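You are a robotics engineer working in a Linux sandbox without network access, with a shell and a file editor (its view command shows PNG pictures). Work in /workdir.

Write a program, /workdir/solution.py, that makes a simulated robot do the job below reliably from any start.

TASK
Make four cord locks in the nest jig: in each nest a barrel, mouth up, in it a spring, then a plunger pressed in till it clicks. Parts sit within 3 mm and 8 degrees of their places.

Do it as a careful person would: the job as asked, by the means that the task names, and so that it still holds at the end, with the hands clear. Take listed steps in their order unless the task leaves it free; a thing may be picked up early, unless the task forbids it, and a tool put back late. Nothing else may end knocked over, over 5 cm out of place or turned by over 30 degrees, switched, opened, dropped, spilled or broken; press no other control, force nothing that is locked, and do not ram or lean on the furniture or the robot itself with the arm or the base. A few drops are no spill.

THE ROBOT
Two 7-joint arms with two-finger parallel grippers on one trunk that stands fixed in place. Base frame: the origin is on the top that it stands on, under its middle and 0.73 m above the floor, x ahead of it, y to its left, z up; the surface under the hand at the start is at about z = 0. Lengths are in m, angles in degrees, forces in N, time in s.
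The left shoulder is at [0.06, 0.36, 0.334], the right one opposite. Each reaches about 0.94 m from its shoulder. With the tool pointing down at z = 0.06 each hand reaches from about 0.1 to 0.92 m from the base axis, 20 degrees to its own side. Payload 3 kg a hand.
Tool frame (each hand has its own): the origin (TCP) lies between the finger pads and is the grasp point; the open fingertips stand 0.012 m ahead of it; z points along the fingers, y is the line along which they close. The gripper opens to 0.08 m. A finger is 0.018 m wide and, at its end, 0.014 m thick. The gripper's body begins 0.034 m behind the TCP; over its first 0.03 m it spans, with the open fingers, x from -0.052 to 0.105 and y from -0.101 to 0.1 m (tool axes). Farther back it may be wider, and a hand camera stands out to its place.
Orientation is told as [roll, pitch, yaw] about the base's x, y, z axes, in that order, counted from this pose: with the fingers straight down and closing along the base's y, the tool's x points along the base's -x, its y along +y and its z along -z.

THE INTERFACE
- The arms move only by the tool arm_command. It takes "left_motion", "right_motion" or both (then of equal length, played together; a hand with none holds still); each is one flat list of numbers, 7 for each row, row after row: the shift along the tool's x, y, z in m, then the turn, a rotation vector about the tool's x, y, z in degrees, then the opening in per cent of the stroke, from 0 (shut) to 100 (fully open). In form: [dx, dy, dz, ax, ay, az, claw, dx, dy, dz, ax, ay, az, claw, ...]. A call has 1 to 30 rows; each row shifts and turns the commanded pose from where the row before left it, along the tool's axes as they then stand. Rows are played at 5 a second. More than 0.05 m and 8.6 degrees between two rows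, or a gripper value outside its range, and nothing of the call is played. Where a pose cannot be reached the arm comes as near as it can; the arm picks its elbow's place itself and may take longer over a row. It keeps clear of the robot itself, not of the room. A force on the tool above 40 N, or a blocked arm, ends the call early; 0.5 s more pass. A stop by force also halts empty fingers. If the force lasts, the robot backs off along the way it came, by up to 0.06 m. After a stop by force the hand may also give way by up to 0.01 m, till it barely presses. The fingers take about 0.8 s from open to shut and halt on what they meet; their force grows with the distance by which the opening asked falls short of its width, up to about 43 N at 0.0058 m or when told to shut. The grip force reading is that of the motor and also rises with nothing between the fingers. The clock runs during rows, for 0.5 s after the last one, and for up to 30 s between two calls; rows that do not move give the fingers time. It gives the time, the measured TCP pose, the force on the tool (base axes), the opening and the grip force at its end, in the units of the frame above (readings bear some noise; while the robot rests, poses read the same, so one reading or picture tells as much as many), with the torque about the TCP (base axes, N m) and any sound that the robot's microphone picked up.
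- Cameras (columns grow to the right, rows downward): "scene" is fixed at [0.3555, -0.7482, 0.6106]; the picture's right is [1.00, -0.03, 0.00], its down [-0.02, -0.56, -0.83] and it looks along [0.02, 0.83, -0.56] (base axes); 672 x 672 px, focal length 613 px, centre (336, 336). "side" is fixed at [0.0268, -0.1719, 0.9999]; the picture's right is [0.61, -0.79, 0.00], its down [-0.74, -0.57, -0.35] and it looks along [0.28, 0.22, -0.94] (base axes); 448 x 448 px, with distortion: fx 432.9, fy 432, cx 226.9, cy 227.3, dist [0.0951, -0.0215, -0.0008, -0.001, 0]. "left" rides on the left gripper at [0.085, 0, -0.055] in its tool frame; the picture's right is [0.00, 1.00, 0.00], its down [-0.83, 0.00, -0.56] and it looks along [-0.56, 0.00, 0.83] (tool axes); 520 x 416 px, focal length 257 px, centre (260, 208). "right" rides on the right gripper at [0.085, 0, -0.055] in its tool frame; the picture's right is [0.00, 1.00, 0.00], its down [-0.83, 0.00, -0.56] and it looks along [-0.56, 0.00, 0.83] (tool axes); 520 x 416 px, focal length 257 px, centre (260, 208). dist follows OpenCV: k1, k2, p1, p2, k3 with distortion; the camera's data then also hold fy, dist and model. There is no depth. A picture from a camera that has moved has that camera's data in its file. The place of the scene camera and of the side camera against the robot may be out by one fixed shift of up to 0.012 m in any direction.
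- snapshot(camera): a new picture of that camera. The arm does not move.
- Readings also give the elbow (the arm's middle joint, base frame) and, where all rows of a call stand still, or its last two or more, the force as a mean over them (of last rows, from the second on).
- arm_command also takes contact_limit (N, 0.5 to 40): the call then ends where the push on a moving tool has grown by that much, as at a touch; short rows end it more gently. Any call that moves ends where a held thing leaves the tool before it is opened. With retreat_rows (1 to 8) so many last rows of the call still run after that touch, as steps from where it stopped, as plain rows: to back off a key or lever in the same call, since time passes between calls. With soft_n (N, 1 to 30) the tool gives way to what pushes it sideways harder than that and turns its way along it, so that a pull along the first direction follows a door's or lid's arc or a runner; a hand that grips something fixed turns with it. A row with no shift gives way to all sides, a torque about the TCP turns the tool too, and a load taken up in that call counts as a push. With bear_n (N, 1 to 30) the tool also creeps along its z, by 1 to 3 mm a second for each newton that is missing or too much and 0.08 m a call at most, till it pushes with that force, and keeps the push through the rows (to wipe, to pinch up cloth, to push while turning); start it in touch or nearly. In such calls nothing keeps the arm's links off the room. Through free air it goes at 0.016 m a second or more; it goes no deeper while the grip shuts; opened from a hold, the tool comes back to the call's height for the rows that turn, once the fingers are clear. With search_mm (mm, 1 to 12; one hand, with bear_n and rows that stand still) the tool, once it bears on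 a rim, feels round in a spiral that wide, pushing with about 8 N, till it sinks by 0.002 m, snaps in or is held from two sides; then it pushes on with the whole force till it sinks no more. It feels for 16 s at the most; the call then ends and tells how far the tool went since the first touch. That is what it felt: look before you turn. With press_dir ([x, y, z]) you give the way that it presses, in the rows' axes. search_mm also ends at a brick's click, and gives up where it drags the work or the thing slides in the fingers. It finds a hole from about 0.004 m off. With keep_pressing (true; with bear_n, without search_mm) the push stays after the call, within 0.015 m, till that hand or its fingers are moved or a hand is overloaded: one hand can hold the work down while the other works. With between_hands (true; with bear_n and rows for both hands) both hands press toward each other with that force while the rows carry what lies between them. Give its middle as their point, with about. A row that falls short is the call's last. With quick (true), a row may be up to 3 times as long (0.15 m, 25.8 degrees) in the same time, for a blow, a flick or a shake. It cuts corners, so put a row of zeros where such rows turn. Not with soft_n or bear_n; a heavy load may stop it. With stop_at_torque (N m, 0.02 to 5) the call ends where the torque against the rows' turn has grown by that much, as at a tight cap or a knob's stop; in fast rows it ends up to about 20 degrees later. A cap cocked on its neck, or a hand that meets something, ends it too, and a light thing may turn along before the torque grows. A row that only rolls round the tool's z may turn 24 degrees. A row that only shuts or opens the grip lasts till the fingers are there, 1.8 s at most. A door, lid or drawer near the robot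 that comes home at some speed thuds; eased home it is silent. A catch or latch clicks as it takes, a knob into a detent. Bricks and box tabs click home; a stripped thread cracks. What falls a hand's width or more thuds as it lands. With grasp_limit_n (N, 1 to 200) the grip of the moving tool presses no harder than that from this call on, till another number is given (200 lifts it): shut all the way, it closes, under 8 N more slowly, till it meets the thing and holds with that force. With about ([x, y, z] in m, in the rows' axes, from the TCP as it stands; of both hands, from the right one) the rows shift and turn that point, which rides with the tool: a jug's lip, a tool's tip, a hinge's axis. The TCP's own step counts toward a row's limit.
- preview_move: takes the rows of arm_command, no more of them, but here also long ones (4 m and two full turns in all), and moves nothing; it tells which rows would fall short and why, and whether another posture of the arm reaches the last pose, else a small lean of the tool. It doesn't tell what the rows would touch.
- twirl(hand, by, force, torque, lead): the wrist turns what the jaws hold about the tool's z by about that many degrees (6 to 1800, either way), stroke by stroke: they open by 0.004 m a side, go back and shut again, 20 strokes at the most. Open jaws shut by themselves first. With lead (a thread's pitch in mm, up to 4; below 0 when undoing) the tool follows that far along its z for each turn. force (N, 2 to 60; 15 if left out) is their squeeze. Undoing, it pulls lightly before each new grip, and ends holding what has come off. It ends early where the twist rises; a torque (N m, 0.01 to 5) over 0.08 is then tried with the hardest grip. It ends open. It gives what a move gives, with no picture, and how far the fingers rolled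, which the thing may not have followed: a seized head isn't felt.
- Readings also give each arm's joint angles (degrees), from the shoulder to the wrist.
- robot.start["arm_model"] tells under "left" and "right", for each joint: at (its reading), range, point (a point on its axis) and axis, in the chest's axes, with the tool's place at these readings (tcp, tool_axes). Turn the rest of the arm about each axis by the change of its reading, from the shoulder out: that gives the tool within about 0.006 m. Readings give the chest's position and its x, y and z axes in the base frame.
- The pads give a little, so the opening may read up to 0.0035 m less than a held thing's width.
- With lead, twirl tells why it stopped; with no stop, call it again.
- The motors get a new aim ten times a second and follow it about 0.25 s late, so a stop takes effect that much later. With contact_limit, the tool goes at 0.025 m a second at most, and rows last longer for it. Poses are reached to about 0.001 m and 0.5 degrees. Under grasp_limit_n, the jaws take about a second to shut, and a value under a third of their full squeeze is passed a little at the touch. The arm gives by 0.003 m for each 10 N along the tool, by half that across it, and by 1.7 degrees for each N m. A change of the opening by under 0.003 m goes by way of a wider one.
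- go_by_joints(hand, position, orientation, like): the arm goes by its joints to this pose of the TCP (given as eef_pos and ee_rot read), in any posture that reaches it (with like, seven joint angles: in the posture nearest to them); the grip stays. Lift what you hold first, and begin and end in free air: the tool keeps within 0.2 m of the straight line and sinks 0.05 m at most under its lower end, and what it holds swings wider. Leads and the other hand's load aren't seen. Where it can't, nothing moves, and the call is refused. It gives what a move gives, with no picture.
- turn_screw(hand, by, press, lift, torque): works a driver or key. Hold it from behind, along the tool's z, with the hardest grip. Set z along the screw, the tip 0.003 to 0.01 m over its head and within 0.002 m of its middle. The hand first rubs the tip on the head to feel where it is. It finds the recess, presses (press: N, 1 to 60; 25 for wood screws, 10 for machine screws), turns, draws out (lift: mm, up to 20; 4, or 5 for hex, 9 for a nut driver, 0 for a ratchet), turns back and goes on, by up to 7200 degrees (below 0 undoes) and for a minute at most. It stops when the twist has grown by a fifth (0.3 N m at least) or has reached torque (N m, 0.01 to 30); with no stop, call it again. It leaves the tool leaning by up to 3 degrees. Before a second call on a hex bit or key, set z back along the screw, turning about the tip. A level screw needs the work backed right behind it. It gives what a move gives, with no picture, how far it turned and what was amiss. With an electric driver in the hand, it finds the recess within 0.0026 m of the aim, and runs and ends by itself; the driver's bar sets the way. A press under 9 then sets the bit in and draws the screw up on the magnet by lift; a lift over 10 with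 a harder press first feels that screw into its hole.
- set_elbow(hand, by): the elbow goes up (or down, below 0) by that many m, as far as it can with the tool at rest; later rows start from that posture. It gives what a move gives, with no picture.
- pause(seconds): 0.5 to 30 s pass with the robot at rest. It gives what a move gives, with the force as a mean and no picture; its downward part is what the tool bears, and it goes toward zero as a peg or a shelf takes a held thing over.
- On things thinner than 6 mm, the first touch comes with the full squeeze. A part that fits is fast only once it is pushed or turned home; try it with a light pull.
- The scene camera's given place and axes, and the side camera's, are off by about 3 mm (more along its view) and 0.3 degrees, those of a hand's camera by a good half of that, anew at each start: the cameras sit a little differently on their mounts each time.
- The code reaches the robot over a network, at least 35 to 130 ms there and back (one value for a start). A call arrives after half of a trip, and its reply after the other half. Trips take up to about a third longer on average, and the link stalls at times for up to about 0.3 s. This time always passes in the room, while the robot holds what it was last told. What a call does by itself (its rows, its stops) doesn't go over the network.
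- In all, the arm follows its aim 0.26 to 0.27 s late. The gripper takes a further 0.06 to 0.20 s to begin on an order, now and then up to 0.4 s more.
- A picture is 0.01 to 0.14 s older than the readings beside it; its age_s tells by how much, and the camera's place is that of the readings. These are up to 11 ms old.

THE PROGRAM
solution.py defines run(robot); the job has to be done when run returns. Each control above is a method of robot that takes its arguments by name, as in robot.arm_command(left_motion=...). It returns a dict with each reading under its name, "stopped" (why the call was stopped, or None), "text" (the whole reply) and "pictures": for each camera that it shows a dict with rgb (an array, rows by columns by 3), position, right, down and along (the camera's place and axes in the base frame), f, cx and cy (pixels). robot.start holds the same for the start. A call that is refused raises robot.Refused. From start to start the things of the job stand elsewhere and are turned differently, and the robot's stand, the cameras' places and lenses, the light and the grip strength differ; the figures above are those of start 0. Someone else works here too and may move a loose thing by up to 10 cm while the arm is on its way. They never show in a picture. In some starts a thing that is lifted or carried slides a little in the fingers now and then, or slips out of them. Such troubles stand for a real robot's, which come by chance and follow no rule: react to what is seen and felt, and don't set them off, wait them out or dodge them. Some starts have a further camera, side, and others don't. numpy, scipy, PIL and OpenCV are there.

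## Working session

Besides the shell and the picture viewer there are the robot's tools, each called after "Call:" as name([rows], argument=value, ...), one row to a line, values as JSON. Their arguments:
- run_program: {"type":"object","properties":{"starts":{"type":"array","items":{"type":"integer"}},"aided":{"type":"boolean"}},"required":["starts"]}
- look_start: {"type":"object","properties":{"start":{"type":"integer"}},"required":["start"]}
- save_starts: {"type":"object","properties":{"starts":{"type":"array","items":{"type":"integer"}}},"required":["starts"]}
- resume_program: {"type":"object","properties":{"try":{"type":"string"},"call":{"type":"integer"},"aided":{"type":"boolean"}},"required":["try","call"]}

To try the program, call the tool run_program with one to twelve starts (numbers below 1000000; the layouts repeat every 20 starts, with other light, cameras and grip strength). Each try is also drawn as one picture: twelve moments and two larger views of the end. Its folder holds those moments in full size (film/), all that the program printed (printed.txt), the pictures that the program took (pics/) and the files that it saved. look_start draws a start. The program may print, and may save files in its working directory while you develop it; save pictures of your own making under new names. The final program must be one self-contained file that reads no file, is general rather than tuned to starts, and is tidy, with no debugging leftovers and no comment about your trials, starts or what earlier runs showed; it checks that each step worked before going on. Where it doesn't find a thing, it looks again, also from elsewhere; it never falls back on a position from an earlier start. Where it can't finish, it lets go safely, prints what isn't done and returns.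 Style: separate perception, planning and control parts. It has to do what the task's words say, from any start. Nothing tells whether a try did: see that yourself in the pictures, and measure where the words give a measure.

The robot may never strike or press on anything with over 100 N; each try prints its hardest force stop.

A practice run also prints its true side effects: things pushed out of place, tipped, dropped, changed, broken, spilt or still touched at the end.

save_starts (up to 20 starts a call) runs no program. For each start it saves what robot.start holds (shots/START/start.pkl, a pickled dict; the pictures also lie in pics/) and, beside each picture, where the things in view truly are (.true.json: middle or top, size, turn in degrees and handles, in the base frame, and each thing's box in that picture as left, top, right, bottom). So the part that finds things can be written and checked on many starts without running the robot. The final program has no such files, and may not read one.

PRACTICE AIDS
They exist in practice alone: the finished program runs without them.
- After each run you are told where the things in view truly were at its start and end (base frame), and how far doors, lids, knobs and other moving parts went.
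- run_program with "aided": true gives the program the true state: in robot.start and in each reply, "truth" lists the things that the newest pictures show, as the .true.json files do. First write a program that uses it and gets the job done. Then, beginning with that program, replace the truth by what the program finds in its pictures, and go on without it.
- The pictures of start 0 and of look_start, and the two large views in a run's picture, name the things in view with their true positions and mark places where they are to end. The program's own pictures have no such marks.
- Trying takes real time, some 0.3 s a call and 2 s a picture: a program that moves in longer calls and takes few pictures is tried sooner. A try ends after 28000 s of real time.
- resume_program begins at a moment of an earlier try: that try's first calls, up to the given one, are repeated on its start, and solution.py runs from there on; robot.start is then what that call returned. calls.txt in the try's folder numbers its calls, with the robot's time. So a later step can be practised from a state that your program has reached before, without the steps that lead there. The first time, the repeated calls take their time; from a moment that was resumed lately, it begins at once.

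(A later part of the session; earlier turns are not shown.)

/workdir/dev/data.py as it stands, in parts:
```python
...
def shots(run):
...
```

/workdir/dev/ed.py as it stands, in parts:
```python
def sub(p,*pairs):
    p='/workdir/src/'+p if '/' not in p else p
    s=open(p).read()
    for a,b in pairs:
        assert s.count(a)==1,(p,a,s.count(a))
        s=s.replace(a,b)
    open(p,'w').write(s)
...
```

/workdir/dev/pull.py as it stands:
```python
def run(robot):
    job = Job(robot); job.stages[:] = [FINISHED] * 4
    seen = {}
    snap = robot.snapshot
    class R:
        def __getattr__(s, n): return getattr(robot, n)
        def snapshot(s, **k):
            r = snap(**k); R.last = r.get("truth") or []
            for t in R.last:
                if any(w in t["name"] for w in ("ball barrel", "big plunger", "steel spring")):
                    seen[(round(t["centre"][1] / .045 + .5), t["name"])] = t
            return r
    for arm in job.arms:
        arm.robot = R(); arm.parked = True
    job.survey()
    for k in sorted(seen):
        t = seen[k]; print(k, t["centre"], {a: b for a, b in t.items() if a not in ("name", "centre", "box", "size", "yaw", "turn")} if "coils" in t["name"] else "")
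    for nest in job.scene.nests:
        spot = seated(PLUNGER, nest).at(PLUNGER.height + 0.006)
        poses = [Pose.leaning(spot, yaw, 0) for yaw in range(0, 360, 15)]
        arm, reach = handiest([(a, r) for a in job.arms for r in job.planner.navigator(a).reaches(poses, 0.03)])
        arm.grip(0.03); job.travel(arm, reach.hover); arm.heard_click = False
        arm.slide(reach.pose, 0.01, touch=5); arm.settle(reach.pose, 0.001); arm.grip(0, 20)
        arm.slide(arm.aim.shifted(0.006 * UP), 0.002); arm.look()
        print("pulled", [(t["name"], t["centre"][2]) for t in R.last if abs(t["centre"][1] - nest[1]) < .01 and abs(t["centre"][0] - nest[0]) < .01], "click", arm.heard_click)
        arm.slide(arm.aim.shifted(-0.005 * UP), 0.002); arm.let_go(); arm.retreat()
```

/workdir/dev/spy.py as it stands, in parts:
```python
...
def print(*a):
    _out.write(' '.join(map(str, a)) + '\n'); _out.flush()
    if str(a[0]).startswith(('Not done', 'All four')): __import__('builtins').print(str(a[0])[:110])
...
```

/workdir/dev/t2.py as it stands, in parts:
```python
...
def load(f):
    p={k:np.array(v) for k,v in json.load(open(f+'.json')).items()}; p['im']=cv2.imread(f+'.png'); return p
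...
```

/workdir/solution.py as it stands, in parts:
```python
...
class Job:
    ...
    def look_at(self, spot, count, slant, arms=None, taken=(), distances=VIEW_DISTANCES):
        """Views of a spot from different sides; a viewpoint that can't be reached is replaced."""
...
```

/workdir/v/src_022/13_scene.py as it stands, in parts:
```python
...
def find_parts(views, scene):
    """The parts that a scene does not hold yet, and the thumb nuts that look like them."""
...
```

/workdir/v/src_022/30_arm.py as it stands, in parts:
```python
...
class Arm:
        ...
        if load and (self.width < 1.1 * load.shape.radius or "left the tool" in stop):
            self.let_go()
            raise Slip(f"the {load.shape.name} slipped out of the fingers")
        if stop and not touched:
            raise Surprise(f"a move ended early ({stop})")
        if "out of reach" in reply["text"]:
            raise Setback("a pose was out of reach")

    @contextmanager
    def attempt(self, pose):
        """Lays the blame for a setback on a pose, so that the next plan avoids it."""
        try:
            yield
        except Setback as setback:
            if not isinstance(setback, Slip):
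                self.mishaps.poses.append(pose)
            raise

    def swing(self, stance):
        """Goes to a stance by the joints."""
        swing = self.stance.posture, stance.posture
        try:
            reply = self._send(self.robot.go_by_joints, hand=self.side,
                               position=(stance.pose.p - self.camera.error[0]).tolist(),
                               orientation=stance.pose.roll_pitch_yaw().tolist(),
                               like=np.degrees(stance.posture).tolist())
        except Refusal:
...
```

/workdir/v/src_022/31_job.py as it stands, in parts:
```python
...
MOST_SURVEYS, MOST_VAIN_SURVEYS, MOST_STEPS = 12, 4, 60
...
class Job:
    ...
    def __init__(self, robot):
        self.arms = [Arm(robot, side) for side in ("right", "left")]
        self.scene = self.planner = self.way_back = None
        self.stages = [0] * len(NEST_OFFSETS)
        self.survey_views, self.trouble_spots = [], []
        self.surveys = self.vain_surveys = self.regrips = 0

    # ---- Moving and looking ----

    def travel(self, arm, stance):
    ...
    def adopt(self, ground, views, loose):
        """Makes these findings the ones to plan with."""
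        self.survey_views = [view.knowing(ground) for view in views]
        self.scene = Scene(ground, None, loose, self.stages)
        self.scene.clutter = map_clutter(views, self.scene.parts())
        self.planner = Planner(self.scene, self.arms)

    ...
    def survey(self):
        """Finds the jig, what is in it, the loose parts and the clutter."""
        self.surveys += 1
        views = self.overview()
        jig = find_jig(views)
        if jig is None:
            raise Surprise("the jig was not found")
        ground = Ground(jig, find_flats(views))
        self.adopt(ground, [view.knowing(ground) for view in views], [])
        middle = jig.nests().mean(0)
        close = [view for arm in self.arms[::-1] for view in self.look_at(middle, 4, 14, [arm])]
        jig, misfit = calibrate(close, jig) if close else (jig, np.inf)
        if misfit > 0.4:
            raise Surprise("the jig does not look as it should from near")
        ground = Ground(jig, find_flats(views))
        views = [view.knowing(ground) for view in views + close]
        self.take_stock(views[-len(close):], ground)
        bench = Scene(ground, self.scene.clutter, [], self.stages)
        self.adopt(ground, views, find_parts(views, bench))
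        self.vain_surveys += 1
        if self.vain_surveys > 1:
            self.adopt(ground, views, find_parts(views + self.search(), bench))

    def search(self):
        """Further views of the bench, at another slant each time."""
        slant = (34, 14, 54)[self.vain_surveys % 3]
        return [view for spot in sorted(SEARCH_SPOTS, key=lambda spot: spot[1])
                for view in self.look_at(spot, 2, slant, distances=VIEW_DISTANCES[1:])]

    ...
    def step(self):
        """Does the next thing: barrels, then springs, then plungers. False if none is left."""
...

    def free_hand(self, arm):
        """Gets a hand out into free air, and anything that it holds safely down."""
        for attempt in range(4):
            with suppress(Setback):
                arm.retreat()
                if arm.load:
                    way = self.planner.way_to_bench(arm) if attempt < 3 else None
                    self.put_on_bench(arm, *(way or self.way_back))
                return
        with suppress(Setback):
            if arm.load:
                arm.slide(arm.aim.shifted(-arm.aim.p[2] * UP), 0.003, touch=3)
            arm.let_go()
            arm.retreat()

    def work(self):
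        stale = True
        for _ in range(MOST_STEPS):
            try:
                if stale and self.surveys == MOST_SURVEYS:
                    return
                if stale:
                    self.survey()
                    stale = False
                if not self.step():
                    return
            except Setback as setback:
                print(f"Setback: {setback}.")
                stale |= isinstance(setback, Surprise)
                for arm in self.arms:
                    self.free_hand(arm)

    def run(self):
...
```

Call:
resume_program(try="022_start309", call=356, aided=true)

```text
start 309: the program ran to its end; ended at 690 s after 96 calls; force stops 0; side effects: none; picture: runs/027_start309/film.png
truly, at the start (base frame, m): big ball barrel middle [0.073, 0.16, 0.012], turned 63.0 degrees; big ball barrel middle [0.364, 0.054, 0.012], turned -106.0 degrees; big ball barrel middle [0.309, 0.305, 0.012], turned 31.0 degrees; big ball barrel middle [0.152, 0.044, 0.012], turned -71.0 degrees; big plunger middle [0.323, -0.009, 0.01], turned 29.0 degrees; big plunger middle [0.185, -0.037, 0.01], turned -58.0 degrees; big plunger middle [0.113, -0.124, 0.01], turned 40.0 degrees; big plunger middle [0.268, -0.295, 0.01], turned -96.0 degrees; set of cord locks leaflet middle [0.533, -0.011, 0.133], turned -88.0 degrees; spring and plunger holder middle [0.28, -0.195, 0.006], turned -90.0 degrees; spacer sleeve middle [0.325, -0.34, 0.038], turned 90.0 degrees
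truly, at the end (base frame, m): big ball barrel middle [0.255, 0.067, 0.02], turned 117.0 degrees; big ball barrel middle [0.255, -0.067, 0.02], turned -108.0 degrees; big ball barrel middle [0.255, 0.023, 0.02], turned -34.0 degrees; big ball barrel middle [0.255, -0.023, 0.02], turned -40.0 degrees; big plunger middle [0.255, -0.067, 0.033], turned 74.0 degrees; big plunger middle [0.255, -0.023, 0.033], turned -104.0 degrees; big plunger middle [0.255, 0.067, 0.033], turned -17.0 degrees; big plunger middle [0.255, 0.023, 0.033], turned -125.0 degrees; red barrel tray middle [0.265, 0.195, 0.006], turned -90.0 degrees; spring and plunger holder middle [0.28, -0.195, 0.006], turned -90.0 degrees; set of cord locks leaflet middle [0.533, -0.011, 0.133], turned -88.0 degrees; funnel and spout holder middle [0.285, 0.69, 0.009], turned -90.0 degrees; spacer sleeve middle [0.325, -0.34, 0.038], turned 90.0 degrees; black thumb nut middle [0.22, -0.34, 0.008], turned 90.0 degrees; yellow inlet funnel middle [0.285, 0.76, 0.031], turned 90.0 degrees
(-1, 'big ball barrel') [0.255, -0.068, 0.02] 
(-1, 'big plunger') [0.255, -0.068, 0.033] 
(0, 'big ball barrel') [0.255, -0.023, 0.02] 
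(0, 'big plunger') [0.255, -0.023, 0.033] 
(1, 'big ball barrel') [0.255, 0.022, 0.02] 
(1, 'big plunger') [0.255, 0.022, 0.033] 
(2, 'big ball barrel') [0.255, 0.068, 0.02] 
(2, 'big plunger') [0.255, 0.068, 0.033] 
pulled [('big ball barrel', 0.026), ('big plunger', 0.039)] click False
pulled [('big ball barrel', 0.027), ('big plunger', 0.04)] click False
pulled [('big ball barrel', 0.025), ('big plunger', 0.038)] click False
pulled [('big ball barrel', 0.026), ('big plunger', 0.039)] click False
```

```bash
cd /workdir && python - <<'E'
s=open('dev/pull.py').read()
a=s.index("    for k in sorted(seen):")
s=s[:a]+'''    for nest in job.scene.nests:
        for slant in (54, 34):
            for arm in job.arms:
                with suppress(Setback):
                    job.look_at(nest, 4, slant, [arm])
    for k in sorted(seen):
        if "spring" in k[1]: print(k, {a: b for a, b in seen[k].items() if a not in ("name", "box")})
'''
open('dev/peek.py','w').write(s)
E
cat src/*.py dev/peek.py > solution.py
```

```text
(no output)
```

Call:
resume_program(try="022_start309", call=356, aided=true)

```text
start 309: the program ran to its end; ended at 924 s after 226 calls; force stops 0; side effects: none; picture: runs/028_start309/film.png
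truly, at the start (base frame, m): big ball barrel middle [0.073, 0.16, 0.012], turned 63.0 degrees; big ball barrel middle [0.364, 0.054, 0.012], turned -106.0 degrees; big ball barrel middle [0.309, 0.305, 0.012], turned 31.0 degrees; big ball barrel middle [0.152, 0.044, 0.012], turned -71.0 degrees; big plunger middle [0.323, -0.009, 0.01], turned 29.0 degrees; big plunger middle [0.185, -0.037, 0.01], turned -58.0 degrees; big plunger middle [0.113, -0.124, 0.01], turned 40.0 degrees; big plunger middle [0.268, -0.295, 0.01], turned -96.0 degrees; set of cord locks leaflet middle [0.533, -0.011, 0.133], turned -88.0 degrees; spring and plunger holder middle [0.28, -0.195, 0.006], turned -90.0 degrees; spacer sleeve middle [0.325, -0.34, 0.038], turned 90.0 degrees
truly, at the end (base frame, m): big ball barrel middle [0.255, 0.068, 0.02], turned 115.0 degrees; big ball barrel middle [0.255, -0.068, 0.02], turned -108.0 degrees; big ball barrel middle [0.255, 0.022, 0.02], turned -34.0 degrees; big ball barrel middle [0.255, -0.023, 0.02], turned -39.0 degrees; big plunger middle [0.255, -0.068, 0.033], turned 74.0 degrees; big plunger middle [0.255, -0.023, 0.033], turned -103.0 degrees; big plunger middle [0.255, 0.068, 0.033], turned -19.0 degrees; big plunger middle [0.255, 0.022, 0.033], turned -125.0 degrees; red barrel tray middle [0.265, 0.195, 0.006], turned -90.0 degrees; spring and plunger holder middle [0.28, -0.195, 0.006], turned -90.0 degrees; set of cord locks leaflet middle [0.533, -0.011, 0.133], turned -88.0 degrees; palm press leaflet middle [0.504, -0.54, 0.133], turned -90.0 degrees; spacer sleeve middle [0.325, -0.4, 0.038], turned 90.0 degrees; spacer sleeve middle [0.325, -0.34, 0.038], turned 90.0 degrees; steel ram middle [0.33, -0.755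, 0.057], turned 90.0 degrees; black thumb nut middle [0.265, -0.395, 0.008], turned 90.0 degrees
```

```bash
cd /workdir && cp v/solution_022.py solution.py; cat dev/t96.py; python - <<'E'
import pickle,glob
import numpy as np
# springs seen in finished locks in earlier aided runs
n=0
for run in sorted(glob.glob('runs/02[01]_*')):
    try: f=open(run+'/shots.pkl','rb')
    except: continue
    out=set()
    while True:
        try: s=pickle.load(f)
        except Exception: break
        T=s['truth'] or []
        P=[t for t in T if t['name']=='big plunger' and abs(t['centre'][2]-.033)<.0005]
        for t in T:
            if 'steel spring' in t['name'] and any(np.hypot(*(np.array(t['centre'][:2])-p['centre'][:2]))<.005 for p in P):
                out.add((t['name'][-5:],t['centre'][2],round(float(np.linalg.norm(np.array(s['pic']['position'])-t['centre'])),1)))
                if n<1: print(t); n+=1
    print(run,sorted(out))
E
ls runs/022_start309/pics/000* runs/025_start213429/pics/000*png
```

```text
"""final true state of aided runs: worst offset from the nests (mm) and tilt"""
import pickle,glob,sys,numpy as np
for d in sorted(sum((glob.glob(f'/workdir/runs/{p}_*') for p in sys.argv[1:]),[])):
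    T=[]
    with open(d+'/shots.pkl','rb') as f:
        try:
            while 1: T.append(pickle.load(f)['truth'])
        except EOFError: pass
    T=sum(T[-3:],[]); 
    J=[l for l in open(d+'/out.txt') if l.startswith('JIG')]
    if not J: continue
    j=np.round(np.array(eval(J[0][4:])[0][:2])/.005)*.005; N=np.array([[j[0],j[1]+.045*(k-1.5)] for k in range(4)])
    s=d[-3:]
    for n in ('big ball barrel','short steel spring','big plunger'):
        U={tuple(t['centre']):t for t in T if t['name']==n}.values()
        s+=' | %d off %.1f z %s tilt %s'%(len(U),max([np.linalg.norm(N-t['centre'][:2],axis=1).min()*1e3 for t in U],default=0),sorted({round(t['centre'][2]*1e3) for t in U}),sorted({t.get('tilt',0) for t in U})[-2:])
    print(s)
{'name': 'short steel spring coils', 'centre': [0.306, -0.067, 0.02], 'moves': 'slides', 'axis': [0.0, 0.0, -1.0], 'now': 0.0003, 'shut_open': [0.0, 0.007]}
runs/020_start200 [('coils', 0.02, 0.1), ('coils', 0.02, 0.2), ('coils', 0.02, 0.3), ('pring', 0.014, 0.1), ('pring', 0.014, 0.2), ('pring', 0.014, 0.3), ('pring', 0.014, 0.4)]
runs/020_start201 [('coils', 0.02, 0.1), ('coils', 0.02, 0.2)]
runs/020_start202 [('coils', 0.02, 0.1), ('coils', 0.02, 0.2), ('coils', 0.02, 0.3), ('coils', 0.02, 0.5), ('pring', 0.014, 0.1), ('pring', 0.014, 0.2), ('pring', 0.014, 0.3), ('pring', 0.014, 0.4), ('pring', 0.014, 0.5)]
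runs/020_start203 []
runs/020_start204 [('coils', 0.02, 0.1), ('coils', 0.02, 0.2), ('pring', 0.014, 0.1), ('pring', 0.014, 0.2)]
runs/020_start205 []
runs/020_start206 [('coils', 0.02, 0.1), ('coils', 0.02, 0.2), ('coils', 0.02, 0.3), ('pring', 0.014, 0.1), ('pring', 0.014, 0.2), ('pring', 0.014, 0.3), ('pring', 0.014, 0.4)]
runs/020_start207 [('coils', 0.02, 0.1), ('coils', 0.02, 0.2), ('coils', 0.02, 0.3), ('coils', 0.02, 0.4), ('pring', 0.014, 0.1), ('pring', 0.014, 0.2), ('pring', 0.014, 0.3), ('pring', 0.014, 0.4)]
runs/020_start208 [('coils', 0.02, 0.1), ('coils', 0.02, 0.2), ('coils', 0.02, 0.3), ('pring', 0.014, 0.1), ('pring', 0.014, 0.2), ('pring', 0.014, 0.3)]
runs/020_start209 [('coils', 0.02, 0.1), ('coils', 0.02, 0.2), ('coils', 0.02, 0.3), ('pring', 0.014, 0.1), ('pring', 0.014, 0.2), ('pring', 0.014, 0.3), ('pring', 0.014, 0.4), ('pring', 0.014, 0.5)]
runs/020_start210 [('coils', 0.02, 0.1), ('coils', 0.02, 0.2), ('pring', 0.014, 0.1), ('pring', 0.014, 0.2), ('pring', 0.014, 0.3), ('pring', 0.014, 0.4)]
runs/020_start211 [('coils', 0.02, 0.1), ('coils', 0.02, 0.2), ('coils', 0.02, 0.3), ('pring', 0.014, 0.1), ('pring', 0.014, 0.2), ('pring', 0.014, 0.3), ('pring', 0.014, 0.4), ('pring', 0.02, 0.1), ('pring', 0.02, 0.2)]
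runs/021_start212 [('coils', 0.02, 0.1), ('coils', 0.02, 0.2), ('coils', 0.02, 0.3), ('pring', 0.014, 0.1), ('pring', 0.014, 0.2), ('pring', 0.014, 0.3), ('pring', 0.014, 0.4)]
runs/021_start213 [('coils', 0.02, 0.2), ('pring', 0.014, 0.1), ('pring', 0.014, 0.2), ('pring', 0.014, 0.3), ('pring', 0.014, 0.4)]
runs/021_start214 [('coils', 0.02, 0.1), ('coils', 0.02, 0.2), ('coils', 0.02, 0.3), ('pring', 0.014, 0.1), ('pring', 0.014, 0.2), ('pring', 0.014, 0.3)]
runs/021_start215 [('coils', 0.02, 0.1), ('coils', 0.02, 0.2), ('coils', 0.02, 0.3), ('pring', 0.014, 0.1), ('pring', 0.014, 0.2), ('pring', 0.014, 0.3)]
runs/021_start216 [('coils', 0.02, 0.1), ('coils', 0.02, 0.2), ('coils', 0.02, 0.3), ('coils', 0.02, 0.4), ('pring', 0.014, 0.1), ('pring', 0.014, 0.2), ('pring', 0.014, 0.3), ('pring', 0.014, 0.4), ('pring', 0.014, 0.5), ('pring', 0.014, 0.6), ('pring', 0.014, 0.7), ('pring', 0.014, 0.8)]
runs/021_start217 [('coils', 0.02, 0.1), ('coils', 0.02, 0.2), ('coils', 0.02, 0.3), ('coils', 0.02, 0.4), ('coils', 0.02, 0.5), ('pring', 0.014, 0.1), ('pring', 0.014, 0.2), ('pring', 0.014, 0.3), ('pring', 0.014, 0.4), ('pring', 0.014, 0.5), ('pring', 0.014, 0.6), ('pring', 0.014, 0.7), ('pring', 0.014, 0.8)]
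runs/021_start218 [('coils', 0.02, 0.1), ('coils', 0.02, 0.2), ('coils', 0.02, 0.3), ('pring', 0.014, 0.1), ('pring', 0.014, 0.2), ('pring', 0.014, 0.3)]
runs/021_start219 [('coils', 0.02, 0.1), ('coils', 0.02, 0.2), ('coils', 0.02, 0.4), ('pring', 0.014, 0.2), ('pring', 0.014, 0.4)]
runs/021_start223 [('coils', 0.02, 0.1), ('coils', 0.02, 0.2), ('pring', 0.014, 0.1), ('pring', 0.014, 0.2)]
runs/021_start225 [('coils', 0.02, 0.1), ('coils', 0.02, 0.2), ('coils', 0.02, 0.3), ('coils', 0.02, 0.4), ('coils', 0.02, 0.5), ('pring', 0.014, 0.1), ('pring', 0.014, 0.2), ('pring', 0.014, 0.3), ('pring', 0.014, 0.4), ('pring', 0.014, 0.5), ('pring', 0.014, 0.6), ('pring', 0.014, 0.7)]
runs/021_start237 [('coils', 0.02, 0.1), ('coils', 0.02, 0.2), ('coils', 0.02, 0.3), ('coils', 0.02, 0.4)]
runs/021_start238 [('coils', 0.02, 0.1), ('coils', 0.02, 0.2), ('coils', 0.02, 0.3), ('coils', 0.02, 0.4), ('pring', 0.014, 0.2)]
runs/022_start309/pics/000_left.json
runs/022_start309/pics/000_left.png
runs/022_start309/pics/000_right.json
runs/022_start309/pics/000_right.png
runs/022_start309/pics/000_scene.json
runs/022_start309/pics/000_scene.png
runs/022_start309/pics/000_side.json
runs/022_start309/pics/000_side.png
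runs/025_start213429/pics/000_left.png
runs/025_start213429/pics/000_right.png
runs/025_start213429/pics/000_scene.png
runs/025_start213429/pics/000_side.png
```

```bash
cd /workdir && cat src/*.py dev/spy.py > solution.py
```

```text
(no output)
```

Call:
run_program(starts=[309,213429], aided=true)

```text
start 309: the program ran to its end; ended at 612 s after 385 calls; force stops 0; side effects: none; picture: runs/029_start309/film.png
truly, at the start (base frame, m): big ball barrel middle [0.073, 0.16, 0.012], turned 63.0 degrees; big ball barrel middle [0.364, 0.054, 0.012], turned -106.0 degrees; big ball barrel middle [0.309, 0.305, 0.012], turned 31.0 degrees; big ball barrel middle [0.152, 0.044, 0.012], turned -71.0 degrees; big plunger middle [0.323, -0.009, 0.01], turned 29.0 degrees; big plunger middle [0.185, -0.037, 0.01], turned -58.0 degrees; big plunger middle [0.113, -0.124, 0.01], turned 40.0 degrees; big plunger middle [0.268, -0.295, 0.01], turned -96.0 degrees; set of cord locks leaflet middle [0.533, -0.011, 0.133], turned -88.0 degrees; spring and plunger holder middle [0.28, -0.195, 0.006], turned -90.0 degrees; spacer sleeve middle [0.325, -0.34, 0.038], turned 90.0 degrees
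truly, at the end (base frame, m): big ball barrel middle [0.255, 0.068, 0.02], turned 121.0 degrees; big ball barrel middle [0.254, -0.023, 0.02], turned -47.0 degrees; big ball barrel middle [0.255, 0.023, 0.02], turned -31.0 degrees; big ball barrel middle [0.255, -0.067, 0.02], turned -29.0 degrees; big plunger middle [0.255, -0.067, 0.033], turned -16.0 degrees; big plunger middle [0.254, -0.023, 0.033], turned -13.0 degrees; big plunger middle [0.255, 0.068, 0.033], turned -19.0 degrees; big plunger middle [0.255, 0.023, 0.033], turned 83.0 degrees; palm press leaflet middle [0.504, -0.54, 0.133], turned -90.0 degrees; spacer sleeve middle [0.325, -0.4, 0.038], turned 90.0 degrees; spacer sleeve middle [0.325, -0.34, 0.038], turned 90.0 degrees; steel ram middle [0.33, -0.755, 0.057], turned 90.0 degrees; black thumb nut middle [0.265, -0.395, 0.008], turned 90.0 degrees; funnel and spout holder middle [0.285, 0.69, 0.009], turned -90.0 degrees; green press bridge middle [0.265, -0.68, 0.012], turned 0.0 degrees; ram holder middle [0.33, -0.755, 0.019], turned -90.0 degrees
truly, parts that move: short steel spring coils slides from 0 (shut) to 7 (open) mm: 0 at the start, 0 to 0.5 on the way, 0.3 at the end
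All four cord locks are made.

start 213429: the program ran to its end; ended at 780 s after 471 calls; force stops 0; side effects: none; picture: runs/029_start213429/film.png
truly, at the start (base frame, m): big ball barrel middle [0.073, 0.16, 0.012], turned 63.0 degrees; big ball barrel middle [0.364, 0.054, 0.012], turned -106.0 degrees; big ball barrel middle [0.309, 0.305, 0.012], turned 31.0 degrees; big ball barrel middle [0.152, 0.044, 0.012], turned -71.0 degrees; big plunger middle [0.323, -0.009, 0.01], turned 29.0 degrees; big plunger middle [0.185, -0.037, 0.01], turned -58.0 degrees; big plunger middle [0.113, -0.124, 0.01], turned 40.0 degrees; big plunger middle [0.268, -0.295, 0.01], turned -96.0 degrees; set of cord locks leaflet middle [0.533, -0.011, 0.133], turned -88.0 degrees; red barrel tray middle [0.265, 0.195, 0.006], turned -90.0 degrees
truly, at the end (base frame, m): big ball barrel middle [0.255, 0.068, 0.02], turned 119.0 degrees; big ball barrel middle [0.255, -0.068, 0.02], turned -105.0 degrees; big ball barrel middle [0.255, -0.022, 0.02], turned 43.0 degrees; big ball barrel middle [0.255, 0.023, 0.02], turned -39.0 degrees; big plunger middle [0.255, -0.068, 0.033], turned 74.0 degrees; big plunger middle [0.255, -0.022, 0.033], turned -102.0 degrees; big plunger middle [0.255, 0.068, 0.033], turned -5.0 degrees; big plunger middle [0.255, 0.023, 0.033], turned -125.0 degrees; palm press leaflet middle [0.504, -0.54, 0.133], turned -90.0 degrees; spacer sleeve middle [0.325, -0.4, 0.038], turned 90.0 degrees; spacer sleeve middle [0.325, -0.34, 0.038], turned 90.0 degrees; steel ram middle [0.33, -0.755, 0.057], turned 90.0 degrees; black thumb nut middle [0.265, -0.395, 0.008], turned 90.0 degrees; funnel and spout holder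 middle [0.285, 0.69, 0.009], turned -90.0 degrees; green press bridge middle [0.265, -0.68, 0.012], turned 0.0 degrees; ram holder middle [0.33, -0.755, 0.019], turned -90.0 degrees
truly, parts that move: short steel spring coils slides from 0 (shut) to 7 (open) mm: 0 at the start, 0 to 0.5 on the way, 0 at the end
All four cord locks are made.
```

```bash
cd /workdir && cp v/solution_022.py solution.py; grep -h Setback runs/029_*/out.txt; cat > dev/t102.py <<'E'
import pickle,sys,numpy as np
f=open(f'/workdir/runs/{sys.argv[1]}/shots.pkl','rb'); last={}; i=0
while True:
    try: s=pickle.load(f)
    except EOFError: break
    for t in s['truth'] or []:
        if abs(t['centre'][0]-.255)<.005 and abs(t['centre'][1])<.075 and t['centre'][2]<.036 and ('steel spring' in t['name'] or 'big plunger'==t['name']):
            k=(round(t['centre'][1]/.045+1.5),t['name'][-7:]); v=(t['centre'],t.get('now'),t.get('axis'),t.get('tilt'))
            if last.get(k)!=v: print(i,k,v); last[k]=v
    i+=1
print(i)
E
python dev/t102.py 029_start213429
```

```text
Setback: the fingers did not close on the barrel.
102 (0, ' spring') ([0.255, -0.067, 0.014], None, None, 0)
102 (0, 'g coils') ([0.255, -0.067, 0.021], 0.0, [0.0, 0.0, -1.0], None)
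108 (1, ' spring') ([0.255, -0.021, 0.014], None, None, 0)
108 (1, 'g coils') ([0.255, -0.021, 0.021], 0.0, [0.0, 0.0, -1.0], None)
114 (2, 'g coils') ([0.257, 0.023, 0.021], 0.0, [0.0, 0.0, -1.0], None)
115 (2, ' spring') ([0.257, 0.023, 0.014], None, None, 0)
123 (3, ' spring') ([0.255, 0.067, 0.014], None, None, 0)
123 (3, 'g coils') ([0.255, 0.067, 0.021], 0.0, [0.0, 0.0, -1.0], None)
132 (0, ' spring') ([0.255, -0.068, 0.014], None, None, 0)
132 (0, 'plunger') ([0.255, -0.068, 0.033], None, None, 0)
138 (1, 'plunger') ([0.255, -0.022, 0.033], None, None, 0)
138 (1, 'g coils') ([0.255, -0.021, 0.02], 0.0003, [0.0, 0.0, -1.0], None)
144 (2, 'plunger') ([0.255, 0.023, 0.033], None, None, 0)
150 (3, 'plunger') ([0.255, 0.068, 0.033], None, None, 0)
157
```

```bash
cd /workdir && sed -i 's/            if last.get(k)!=v: print(i,k,v); last\[k\]=v/            last[k]=(i,v)/; s/^print(i)/for k in sorted(last): print(k,last[k])/' dev/t102.py && python dev/t102.py 029_start213429; python dev/t102.py 029_start309; grep -n "BORE_RADIUS =\|^PLUNGER\|^SPRING\|^BARREL" -A2 src/*.py | cut -c1-150
```

```text
(0, ' spring') (144, ([0.255, -0.068, 0.014], None, None, 0))
(0, 'g coils') (131, ([0.255, -0.067, 0.021], 0.0, [0.0, 0.0, -1.0], None))
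(0, 'plunger') (156, ([0.255, -0.068, 0.033], None, None, 0))
(1, ' spring') (144, ([0.255, -0.021, 0.014], None, None, 0))
(1, 'g coils') (144, ([0.255, -0.021, 0.02], 0.0003, [0.0, 0.0, -1.0], None))
(1, 'plunger') (156, ([0.255, -0.022, 0.033], None, None, 0))
(2, ' spring') (135, ([0.257, 0.023, 0.014], None, None, 0))
(2, 'g coils') (142, ([0.257, 0.023, 0.021], 0.0, [0.0, 0.0, -1.0], None))
(2, 'plunger') (156, ([0.255, 0.023, 0.033], None, None, 0))
(3, ' spring') (144, ([0.255, 0.067, 0.014], None, None, 0))
(3, 'g coils') (148, ([0.255, 0.067, 0.021], 0.0, [0.0, 0.0, -1.0], None))
(3, 'plunger') (156, ([0.255, 0.068, 0.033], None, None, 0))
(0, ' spring') (85, ([0.255, -0.067, 0.014], None, None, 0))
(0, 'g coils') (87, ([0.255, -0.067, 0.021], 0.0, [0.0, 0.0, -1.0], None))
(0, 'plunger') (115, ([0.255, -0.067, 0.033], None, None, 0))
(1, ' spring') (91, ([0.255, -0.024, 0.014], None, None, 0))
(1, 'g coils') (115, ([0.255, -0.024, 0.02], 0.0003, [0.0, -0.01, -1.0], None))
(1, 'plunger') (115, ([0.254, -0.023, 0.033], None, None, 0))
(2, ' spring') (115, ([0.255, 0.023, 0.014], None, None, 0))
(2, 'g coils') (115, ([0.255, 0.023, 0.02], 0.0003, [0.0, 0.0, -1.0], None))
(2, 'plunger') (115, ([0.255, 0.023, 0.033], None, None, 0))
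(3, ' spring') (115, ([0.256, 0.068, 0.014], None, None, 0))
(3, 'g coils') (115, ([0.256, 0.068, 0.02], 0.0003, [0.0, 0.01, -1.0], None))
(3, 'plunger') (115, ([0.255, 0.068, 0.033], None, None, 0))
src/12_parts.py:26:BARREL = Shape("barrel", (((0.0075, 0), (0.0108, 0.0035), (0.0127, 0.009), (0.0127, 0.0125),
src/12_parts.py-27-                           (0.0103, 0.019), (0.008, 0.023)),))
src/12_parts.py:28:SPRING = Shape("spring", (((0.005, 0), (0.005, 0.014)),))
src/12_parts.py:29:PLUNGER = Shape("plunger", (((0.0047, 0), (0.0057, 0.0015), (0.0057, 0.012)),
src/12_parts.py-30-                            ((0.0088, 0.012), (0.0088, 0.018), (0.008, 0.019))))
src/12_parts.py-31-THUMB_NUT = Shape("thumb nut", (((0.015, 0), (0.015, 0.015)),))
--
src/12_parts.py:34:BORE_RADIUS = 0.007
src/12_parts.py-35-
src/12_parts.py-36-
--
src/14_close.py:7:BARREL_TOP = NEST_FLOOR + BARREL.height
src/14_close.py-8-# A nest's stage is the number of parts in it, and one more once the plunger has clicked.
src/14_close.py-9-UNPRESSED, FINISHED = 3, 4
```

```bash
cd /workdir; cat dev/mess.py | head -70; head -3 dev/t65.py dev/t67.py | cut -c1-200; python - <<'E'
import cv2,glob,numpy as np,os,re
def sheet(run,lo,n):
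    fs=sorted(glob.glob(f'/workdir/runs/{run}/pics/*.png'))
    fs=[f for f in fs if int(os.path.basename(f)[:3])>0]
    import json
    z=[json.load(open(f[:-4]+'.json'))['position'][2] for f in fs]
    k=[i for i in range(30,len(z)) if z[i]>.33][0]
    t=[]
    for f in fs[k-lo:k-lo+n]:
        im=cv2.resize(cv2.imread(f),None,fx=.5,fy=.5,interpolation=cv2.INTER_AREA); cv2.putText(im,run[-3:]+' '+os.path.basename(f)[:-4],(3,12),0,.4,(0,255,255)); t.append(im)
    return [np.hstack(t[i:i+6]) for i in range(0,n,6)]
cv2.imwrite('/workdir/v/a.png',np.vstack(sheet('022_start306',30,30)))
E
```

```text
# ---- development only: sets parts down gently in awkward attitudes, then starts the job afresh ----
def _lay(job, shape, tilt, goal=None, which=None):
    for guess in [which] if which else sorted((p for p in job.scene.loose if p.shape is shape and not p.tilt and apart(p.centre, job.scene.nests.mean(0)) > .06), key=lambda p: -p.quality):
        def plans(part):
            goals = [goal] if goal else bench_goals(job.planner.space(0.0), job.scene.parts(but=part), part.centre, 9)[2:5]
            return [(a, pl) for a in job.arms if (pl := plan_transfer(job.planner.navigator(a), a.posture, part, goals, [tilt]))]
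        if not plans(guess): continue
        part, views = job.examine(guess)
        if o := plans(part):
            arm, plan = min(o, key=lambda x: x[1].cost)
            job.pick_up(arm, plan, part, views); job.put_on_bench(arm, plan.put, plan.goal)
            print('LAID', shape.name, tilt, plan.goal.spot); return job.scene.loose[-1]
    print('NOT LAID', shape.name, tilt)
def _mess(robot):
    rng = np.random.default_rng(int(abs(robot.start['left_wrist_force'][0] * 1e3 + robot.start['right_eef_pos'][1] * 1e5)))
    job = Job(robot); work = job.work
    def arrange():
        job.survey(); N = lambda i, z, dx=0, dy=0: np.r_[job.scene.nests[i][:2] + [dx, dy], z]
        layout = int(np.argmax([sum(min(apart(k, p.centre) for p in job.scene.loose) < .01 for k in K) for K in _KEYS]))
        variant = _VARIANTS.get(layout, 'A'); print('LAID variant', variant, layout)
        def fit(shape, n):
            def go():
                while job.stages[n] <= ASSEMBLY.index(shape): job.handle(job.planner.likeliest(shape, []), n)
            return go
        side = rng.choice([-1, 1])
        unpressed = lambda t: lambda: _lay(job, PLUNGER, t, Goal(N(0, .027), .031, .002))
        on_jig = lambda sh, t: lambda: _lay(job, sh, t, Goal(N(1, .017, side * .017, .022), .017, .007))
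        on_mouth = lambda sh, t: lambda: _lay(job, sh, t, Goal(N(1, .030), .031, .007))
        bench = lambda sh, t: lambda: _lay(job, sh, t)
        in_nest = lambda t: lambda: _lay(job, BARREL, t, Goal(N(3, .009), .018, .009))
        steps = dict(A=[fit(BARREL, 0), fit(SPRING, 0), unpressed(0), bench(SPRING, 78), bench(BARREL, 85)],
                     B=[fit(BARREL, 1), fit(BARREL, 2), in_nest(85), on_jig(SPRING, 0)],
                     C=[fit(BARREL, 1), on_jig(SPRING, 78), bench(BARREL, 60)],
                     D=[fit(BARREL, 1), on_mouth(SPRING, 78), in_nest(45)],
                     E=[fit(BARREL, 0), fit(BARREL, 1), fit(SPRING, 0), on_jig(PLUNGER, 75), unpressed(12)],
                     F=[fit(BARREL, 1), fit(SPRING, 1), on_mouth(PLUNGER, 60), bench(SPRING, 78)])[variant]
        for step in steps:
            for _ in range(3):
                try: step(); break
                except Setback as s:
                    print('Mess setback', s)
                    for arm in job.arms: job.free_hand(arm)
                    job.survey()
        print('ARRANGED at call', robot.n); job.surveys = 4; job.vain_surveys = 0
        work()
    job.work = arrange; job.run()
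_run = _mess
_KEYS = [[[0.207, 0.052], [0.255, -0.037], [0.164, -0.047], [0.389, -0.037], [0.384, -0.097], [0.183, -0.113], [0.197, -0.224], [0.455, -0.231]], [[0.294, 0.138], [0.179, -0.013], [0.379, -0.119], [0.398, 0.208], [0.202, -0.122], [0.207, -0.165], [0.407, -0.061], [0.257, -0.085], [0.335, 0.513]], [[0.406, -0.027], [0.412, 0.101], [0.176, 0.15], [0.236, 0.052], [0.169, -0.126], [0.407, 0.042], [0.425, -0.242], [0.556, -0.162]], [[0.187, -0.103], [0.103, 0.13], [0.321, 0.275], [0.283, 0.324], [0.327, 0.103], [0.386, 0.002], [0.346, 0.055], [0.346, -0.056]], [[0.062, 0.126], [0.24, 0.104], [0.085, 0.047], [0.43, 0.128], [0.263, -0.444], [0.303, -0.105], [0.099, -0.086], [0.126, -0.153], [0.191, -0.048]], [[0.194, 0.097], [0.365, 0.026], [0.152, -0.024], [0.341, 0.342], [0.349, 0.069], [0.228, 0.104], [0.206, 0.036], [0.375, 0.117]], [[0.376, 0.088], [0.181, 0.076], [0.451, 0.211], [0.393, 0.04], [0.135, -0.087], [0.207, -0.032], [0.123, -0.013], [0.412, -0.292]], [[0.409, -0.01], [0.212, -0.035], [0.385, 0.283], [0.23, 0.034], [0.373, -0.083], [0.131, -0.255], [0.403, 0.037], [0.482, -0.234]], [[0.349, -0.11], [0.177, 0.072], [0.111, 0.228], [0.489, 0.277], [0.158, -0.085], [0.183, -0.038], [0.24, -0.004], [0.191, 0.012]], [[0.072, 0.161], [0.364, 0.055], [0.151, 0.045], [0.308, 0.306], [0.113, -0.123], [0.322, -0.008], [0.184, -0.037], [0.267, -0.295]], [[0.387, 0.062], [0.173, -0.123], [0.352, 0.318], [0.379, 0.271], [0.235, -0.063], [0.354, -0.115], [0.387, -0.29], [0.232, 0.004]], [[0.214, 0.007], [0.239, -0.059], [0.149, -0.062], [0.235, 0.218], [0.395, -0.015], [0.398, 0.086], [0.197, -0.206], [0.157, -0.239]], [[0.207, -0.009], [0.244, 0.151], [0.428, -0.036], [0.317, 0.319], [0.226, -0.094], [0.061, -0.211], [0.376, -0.044], [0.491, -0.24]], [[0.217, 0.113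], [0.216, -0.004], [0.233, 0.297], [0.177, 0.265], [0.391, 0.074], [0.387, -0.281], [0.172, 0.026], [0.327, -0.328]], [[0.371, 0.023], [0.28, 0.133], [0.193, -0.123], [0.343, -0.074], [0.263, -0.446], [0.416, -0.233], [0.364, -0.153], [0.061, -0.072], [0.274, -0.344]], [[0.159, -0.162], [0.373, 0.005], [0.163, 0.258], [0.418, 0.252], [0.381, -0.066], [0.137, -0.026], [0.287, -0.281], [0.196, -0.239]], [[0.183, -0.208], [0.348, 0.084], [0.384, -0.074], [0.25, -0.179], [0.391, -0.201], [0.396, -0.12], [0.334, 0.515], [0.263, -0.058], [0.202, -0.068]], [[0.204, -0.114], [0.073, -0.068], [0.14, -0.101], [0.352, 0.224], [0.309, -0.031], [0.382, -0.393], [0.491, -0.323], [0.239, 0.013]], [[0.152, -0.017], [0.205, -0.062], [0.398, -0.01], [0.084, -0.005], [0.383, -0.069], [0.224, -0.088], [0.415, -0.174], [0.203, -0.347]], [[0.205, -0.028], [0.164, 0.104], [0.156, 0.004], [0.164, -0.109], [0.371, -0.086], [0.084, -0.216], [0.246, -0.08], [0.321, -0.316]]]
_VARIANTS = {15:'A',19:'B',10:'C',6:'D',1:'E',3:'F',12:'A',13:'B',8:'C',7:'D',16:'E',11:'F'}
==> dev/t65.py <==
from data import *
rng=np.random.default_rng(int(sys.argv[1])); N=int(sys.argv[2])
def chain(pl,f):

==> dev/t67.py <==
from data import *
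rng=np.random.default_rng(int(sys.argv[1])); N=int(sys.argv[2])
def chain(pl,f):
```

View /workdir/v/a.png

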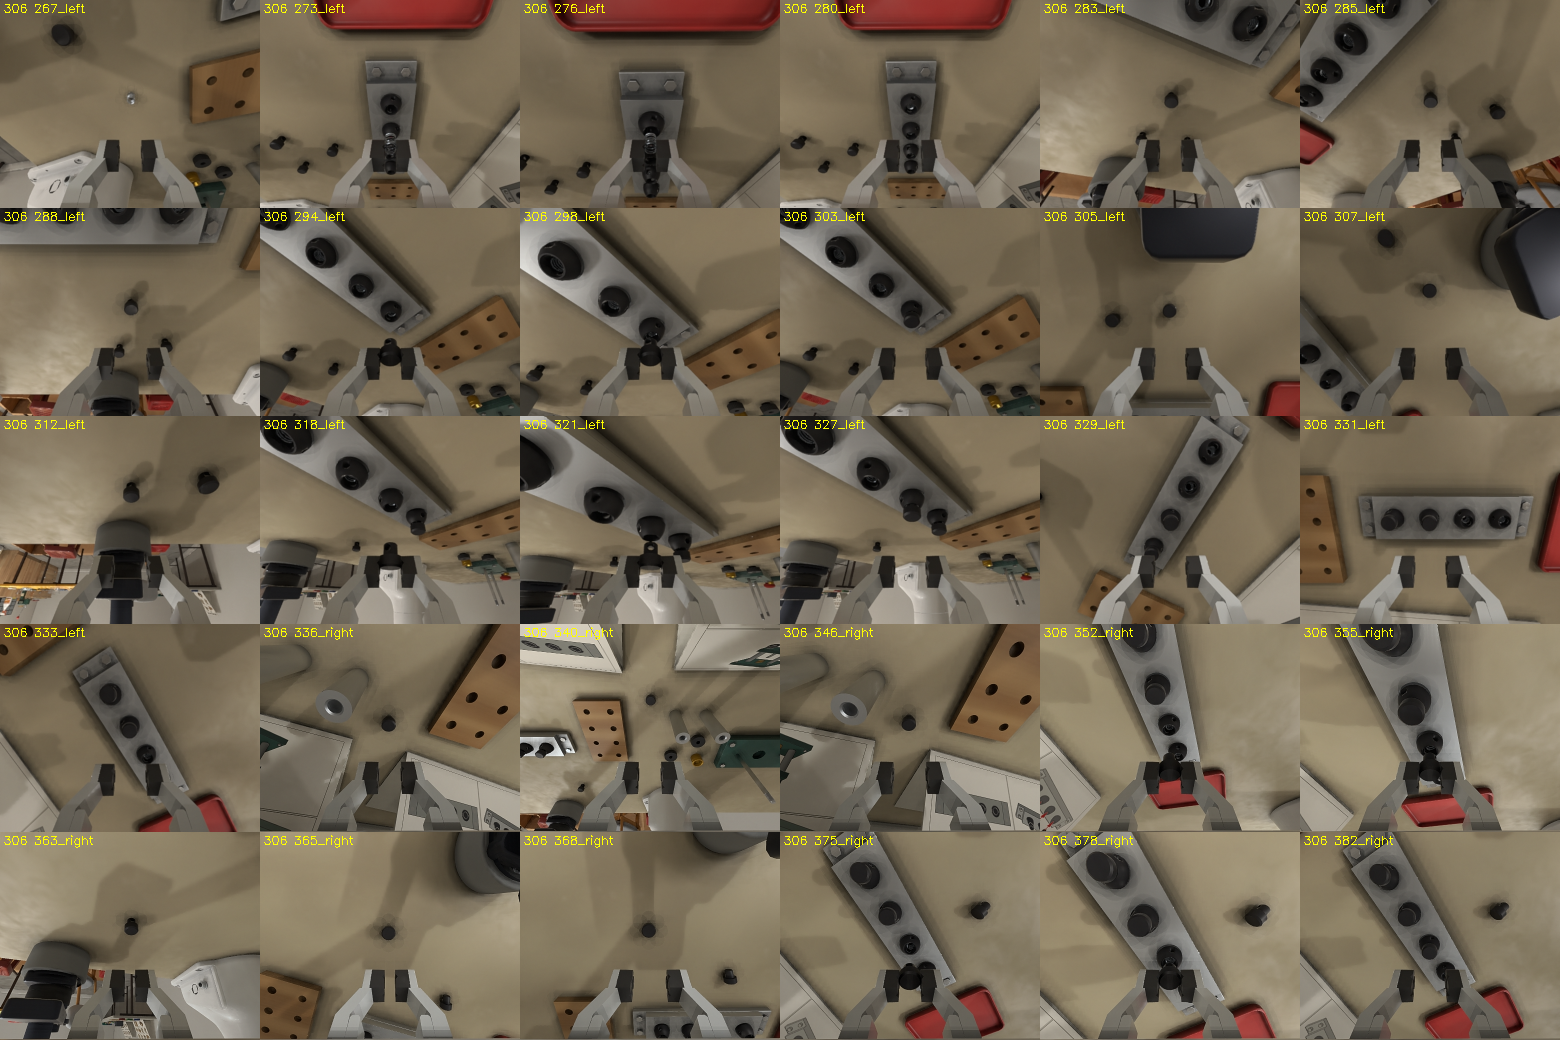

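```bash
cd /workdir && python - <<'E'
import sys; sys.path.insert(0,'dev')
from ed import *
sub('31_job.py',
("""        self.surveys = self.vain_surveys = self.regrips = 0

""","""        self.surveys = self.vain_surveys = self.regrips = 0
        self.needs_survey = True

"""),
("""            self.adopt(ground, views, find_parts(views + self.search(), bench))
""","""            self.adopt(ground, views, find_parts(views + self.search(), bench))
        self.needs_survey = False
"""),
("""    def free_hand(self, arm):
""","""    @contextmanager
    def noting_setbacks(self):
        \"\"\"Reports a setback instead of passing it on; a surprise calls for a new survey.\"\"\"
        try:
            yield
        except Setback as setback:
            print(f"Setback: {setback}.")
            self.needs_survey |= isinstance(setback, Surprise)

    def free_hand(self, arm):
"""),
("""        for attempt in range(4):
            with suppress(Setback):
""","""        for attempt in range(4):
            with self.noting_setbacks():
"""),
("""                return
        with suppress(Setback):
            if arm.load:
""","""                return
        with self.noting_setbacks():
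            if arm.load:
"""),
("""        stale = True
        for _ in range(MOST_STEPS):
            try:
                if stale and self.surveys == MOST_SURVEYS:
                    return
                if stale:
                    self.survey()
                    stale = False
                if not self.step():
                    return
            except Setback as setback:
                print(f"Setback: {setback}.")
                stale |= isinstance(setback, Surprise)
                for arm in self.arms:
                    self.free_hand(arm)
""","""        for _ in range(MOST_STEPS):
            if self.needs_survey and self.surveys == MOST_SURVEYS:
                return
            with self.noting_setbacks():
                if self.needs_survey:
                    self.survey()
                if not self.step():
                    return
            for arm in self.arms:
                self.free_hand(arm)
"""))
E
grep -n "class Ground" -A62 src/1*.py | cut -d- -f3- | cut -c1-120; grep -n "class Flat" -A22 src/1*.py | cut -d- -f3-; grep -n "WORK_AREA =" src/*.py; grep -n "class Goal" -A14 src/2*.py | cut -d- -f3-
```

```text
src/13_scene.py:26:class Ground:
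    """The surfaces on which parts rest: the bench, the jig, the tray and the holder."""

    def __init__(self, jig, flats):
        self.jig, self.flats = jig, flats
        flanges, block = (footprint(hull) for hull in jig.hulls())
        self.heights = np.zeros(block.shape, np.float32)
        for corners in flats.values():
            self.heights[footprint(corners)] = FLAT_TOP
        if "tray" in flats:
            floor = cv2.erode(np.uint8(footprint(flats["tray"])), disc(TRAY_RIM_WIDTH / CELL))
            self.heights[floor > 0] = TRAY_FLOOR
        self.heights[flanges], self.heights[block] = JIG_FLANGE_TOP, JIG_TOP
        nests = np.any([footprint(nest + (NEST_RADIUS - CELL) * RING) for nest in jig.nests()], 0)
        self.heights[nests] = NEST_FLOOR
        hollowed = np.where(flanges & ~block, np.float32(0.003), self.heights)
        if "holder" in flats:
            hollowed[footprint(flats["holder"])] = HOLDER_HOLE_FLOOR
        heaped = np.where(nests, np.float32(BARREL_TOP), self.heights)
        self.bounds = cv2.erode(hollowed, disc(3)), cv2.dilate(heaped, disc(1))

    @property
    def hulls(self):
        return (*self.jig.hulls(), *self.flats.values())

    def resting_heights(self, part):
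        """The lowest and the highest that a part's centre can be when it rests where it is."""
        points = part.points
        cells = cells_of(points)
        return [part.centre[2] + (bound[cells] - points[:, 2]).max() for bound in self.bounds]


def likely_spots(views, images, clutter, levels, size):
    """Spots of about that size, off the clutter, where most views agree on the evidence."""
    def votes_on(grid):
        looks = [view.look_up(image, grid, view.unobstructed) for view, image in zip(views, images)]
        return blur(median_of_views(looks, 2), 1.3)

    floor = bench_grid(0.0, size / 2)
    votes = np.array([votes_on(bench_grid(z, size / 2)) for z in levels])
    cluttered = (distance_to(clutter < 0.02) * CELL > 0.025) & ~footprint(0.14 * RING)
    votes *= (footprint(WORK_AREA) & ~cluttered)[cells_of(floor)]
    labels, count = ndimage.label((votes == cv2.dilate(votes.max(0), disc(4))) & (votes > 0.1))
    peaks = ndimage.maximum_position(votes, labels, range(1, count + 1))
    peaks.sort(key=lambda peak: -votes[peak])
    return [floor[row, column] + levels[level] * UP for level, row, column in peaks[:40]]


def find_parts(views, scene):
    """The parts that a scene does not hold yet, and the thumb nuts that look like them."""
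    found = []
    for shapes, evidence, levels, size, least_quality in (
            (BLACK_SHAPES, "plastic", (0.011, 0.02, 0.03, 0.04), 0.006, 0.5),
            ([SPRING], "wire", (0.007, 0.014, 0.021, 0.033), 0.004, -0.1)):
        known = [hull for part in scene.parts() + found for hull in part.hulls]
        images = [np.float16(np.where(view.stencil(known, grow=2), -0.2, getattr(view, evidence)))
                  for view in views]
        for spot in likely_spots(views, images, scene.clutter, levels, size):
            others, showing = scene.parts() + found, views_of(spot, views)
            taken = any(np.linalg.norm(spot - part.centre) < part.shape.radius for part in others)
            if taken or len(showing) < 2:
                continue
            part = Matcher(showing, spot, scene.ground, others).best_at_rest(shapes)
src/13_scene.py:7:WORK_AREA = box_corners((-0.02, 0.7), (-0.54, 0.52), (0.0,))
src/23_grasp.py:15:class Goal:
    """A point to put a part on, a level that the fingers must stay over, and the longest fall.

    A part that lies there with its head toward one of the headings can be stood up.
    """
    spot: np.ndarray
    rim: float
    fall: float
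    nest: int | None = None
    headings: frozenset = frozenset()

    def awkwardness(self, part):
        """The cost of leaving a part lying in such a way that it can't well be stood up."""
        if abs(part.tilt - 90) > 45:
            return 0
```

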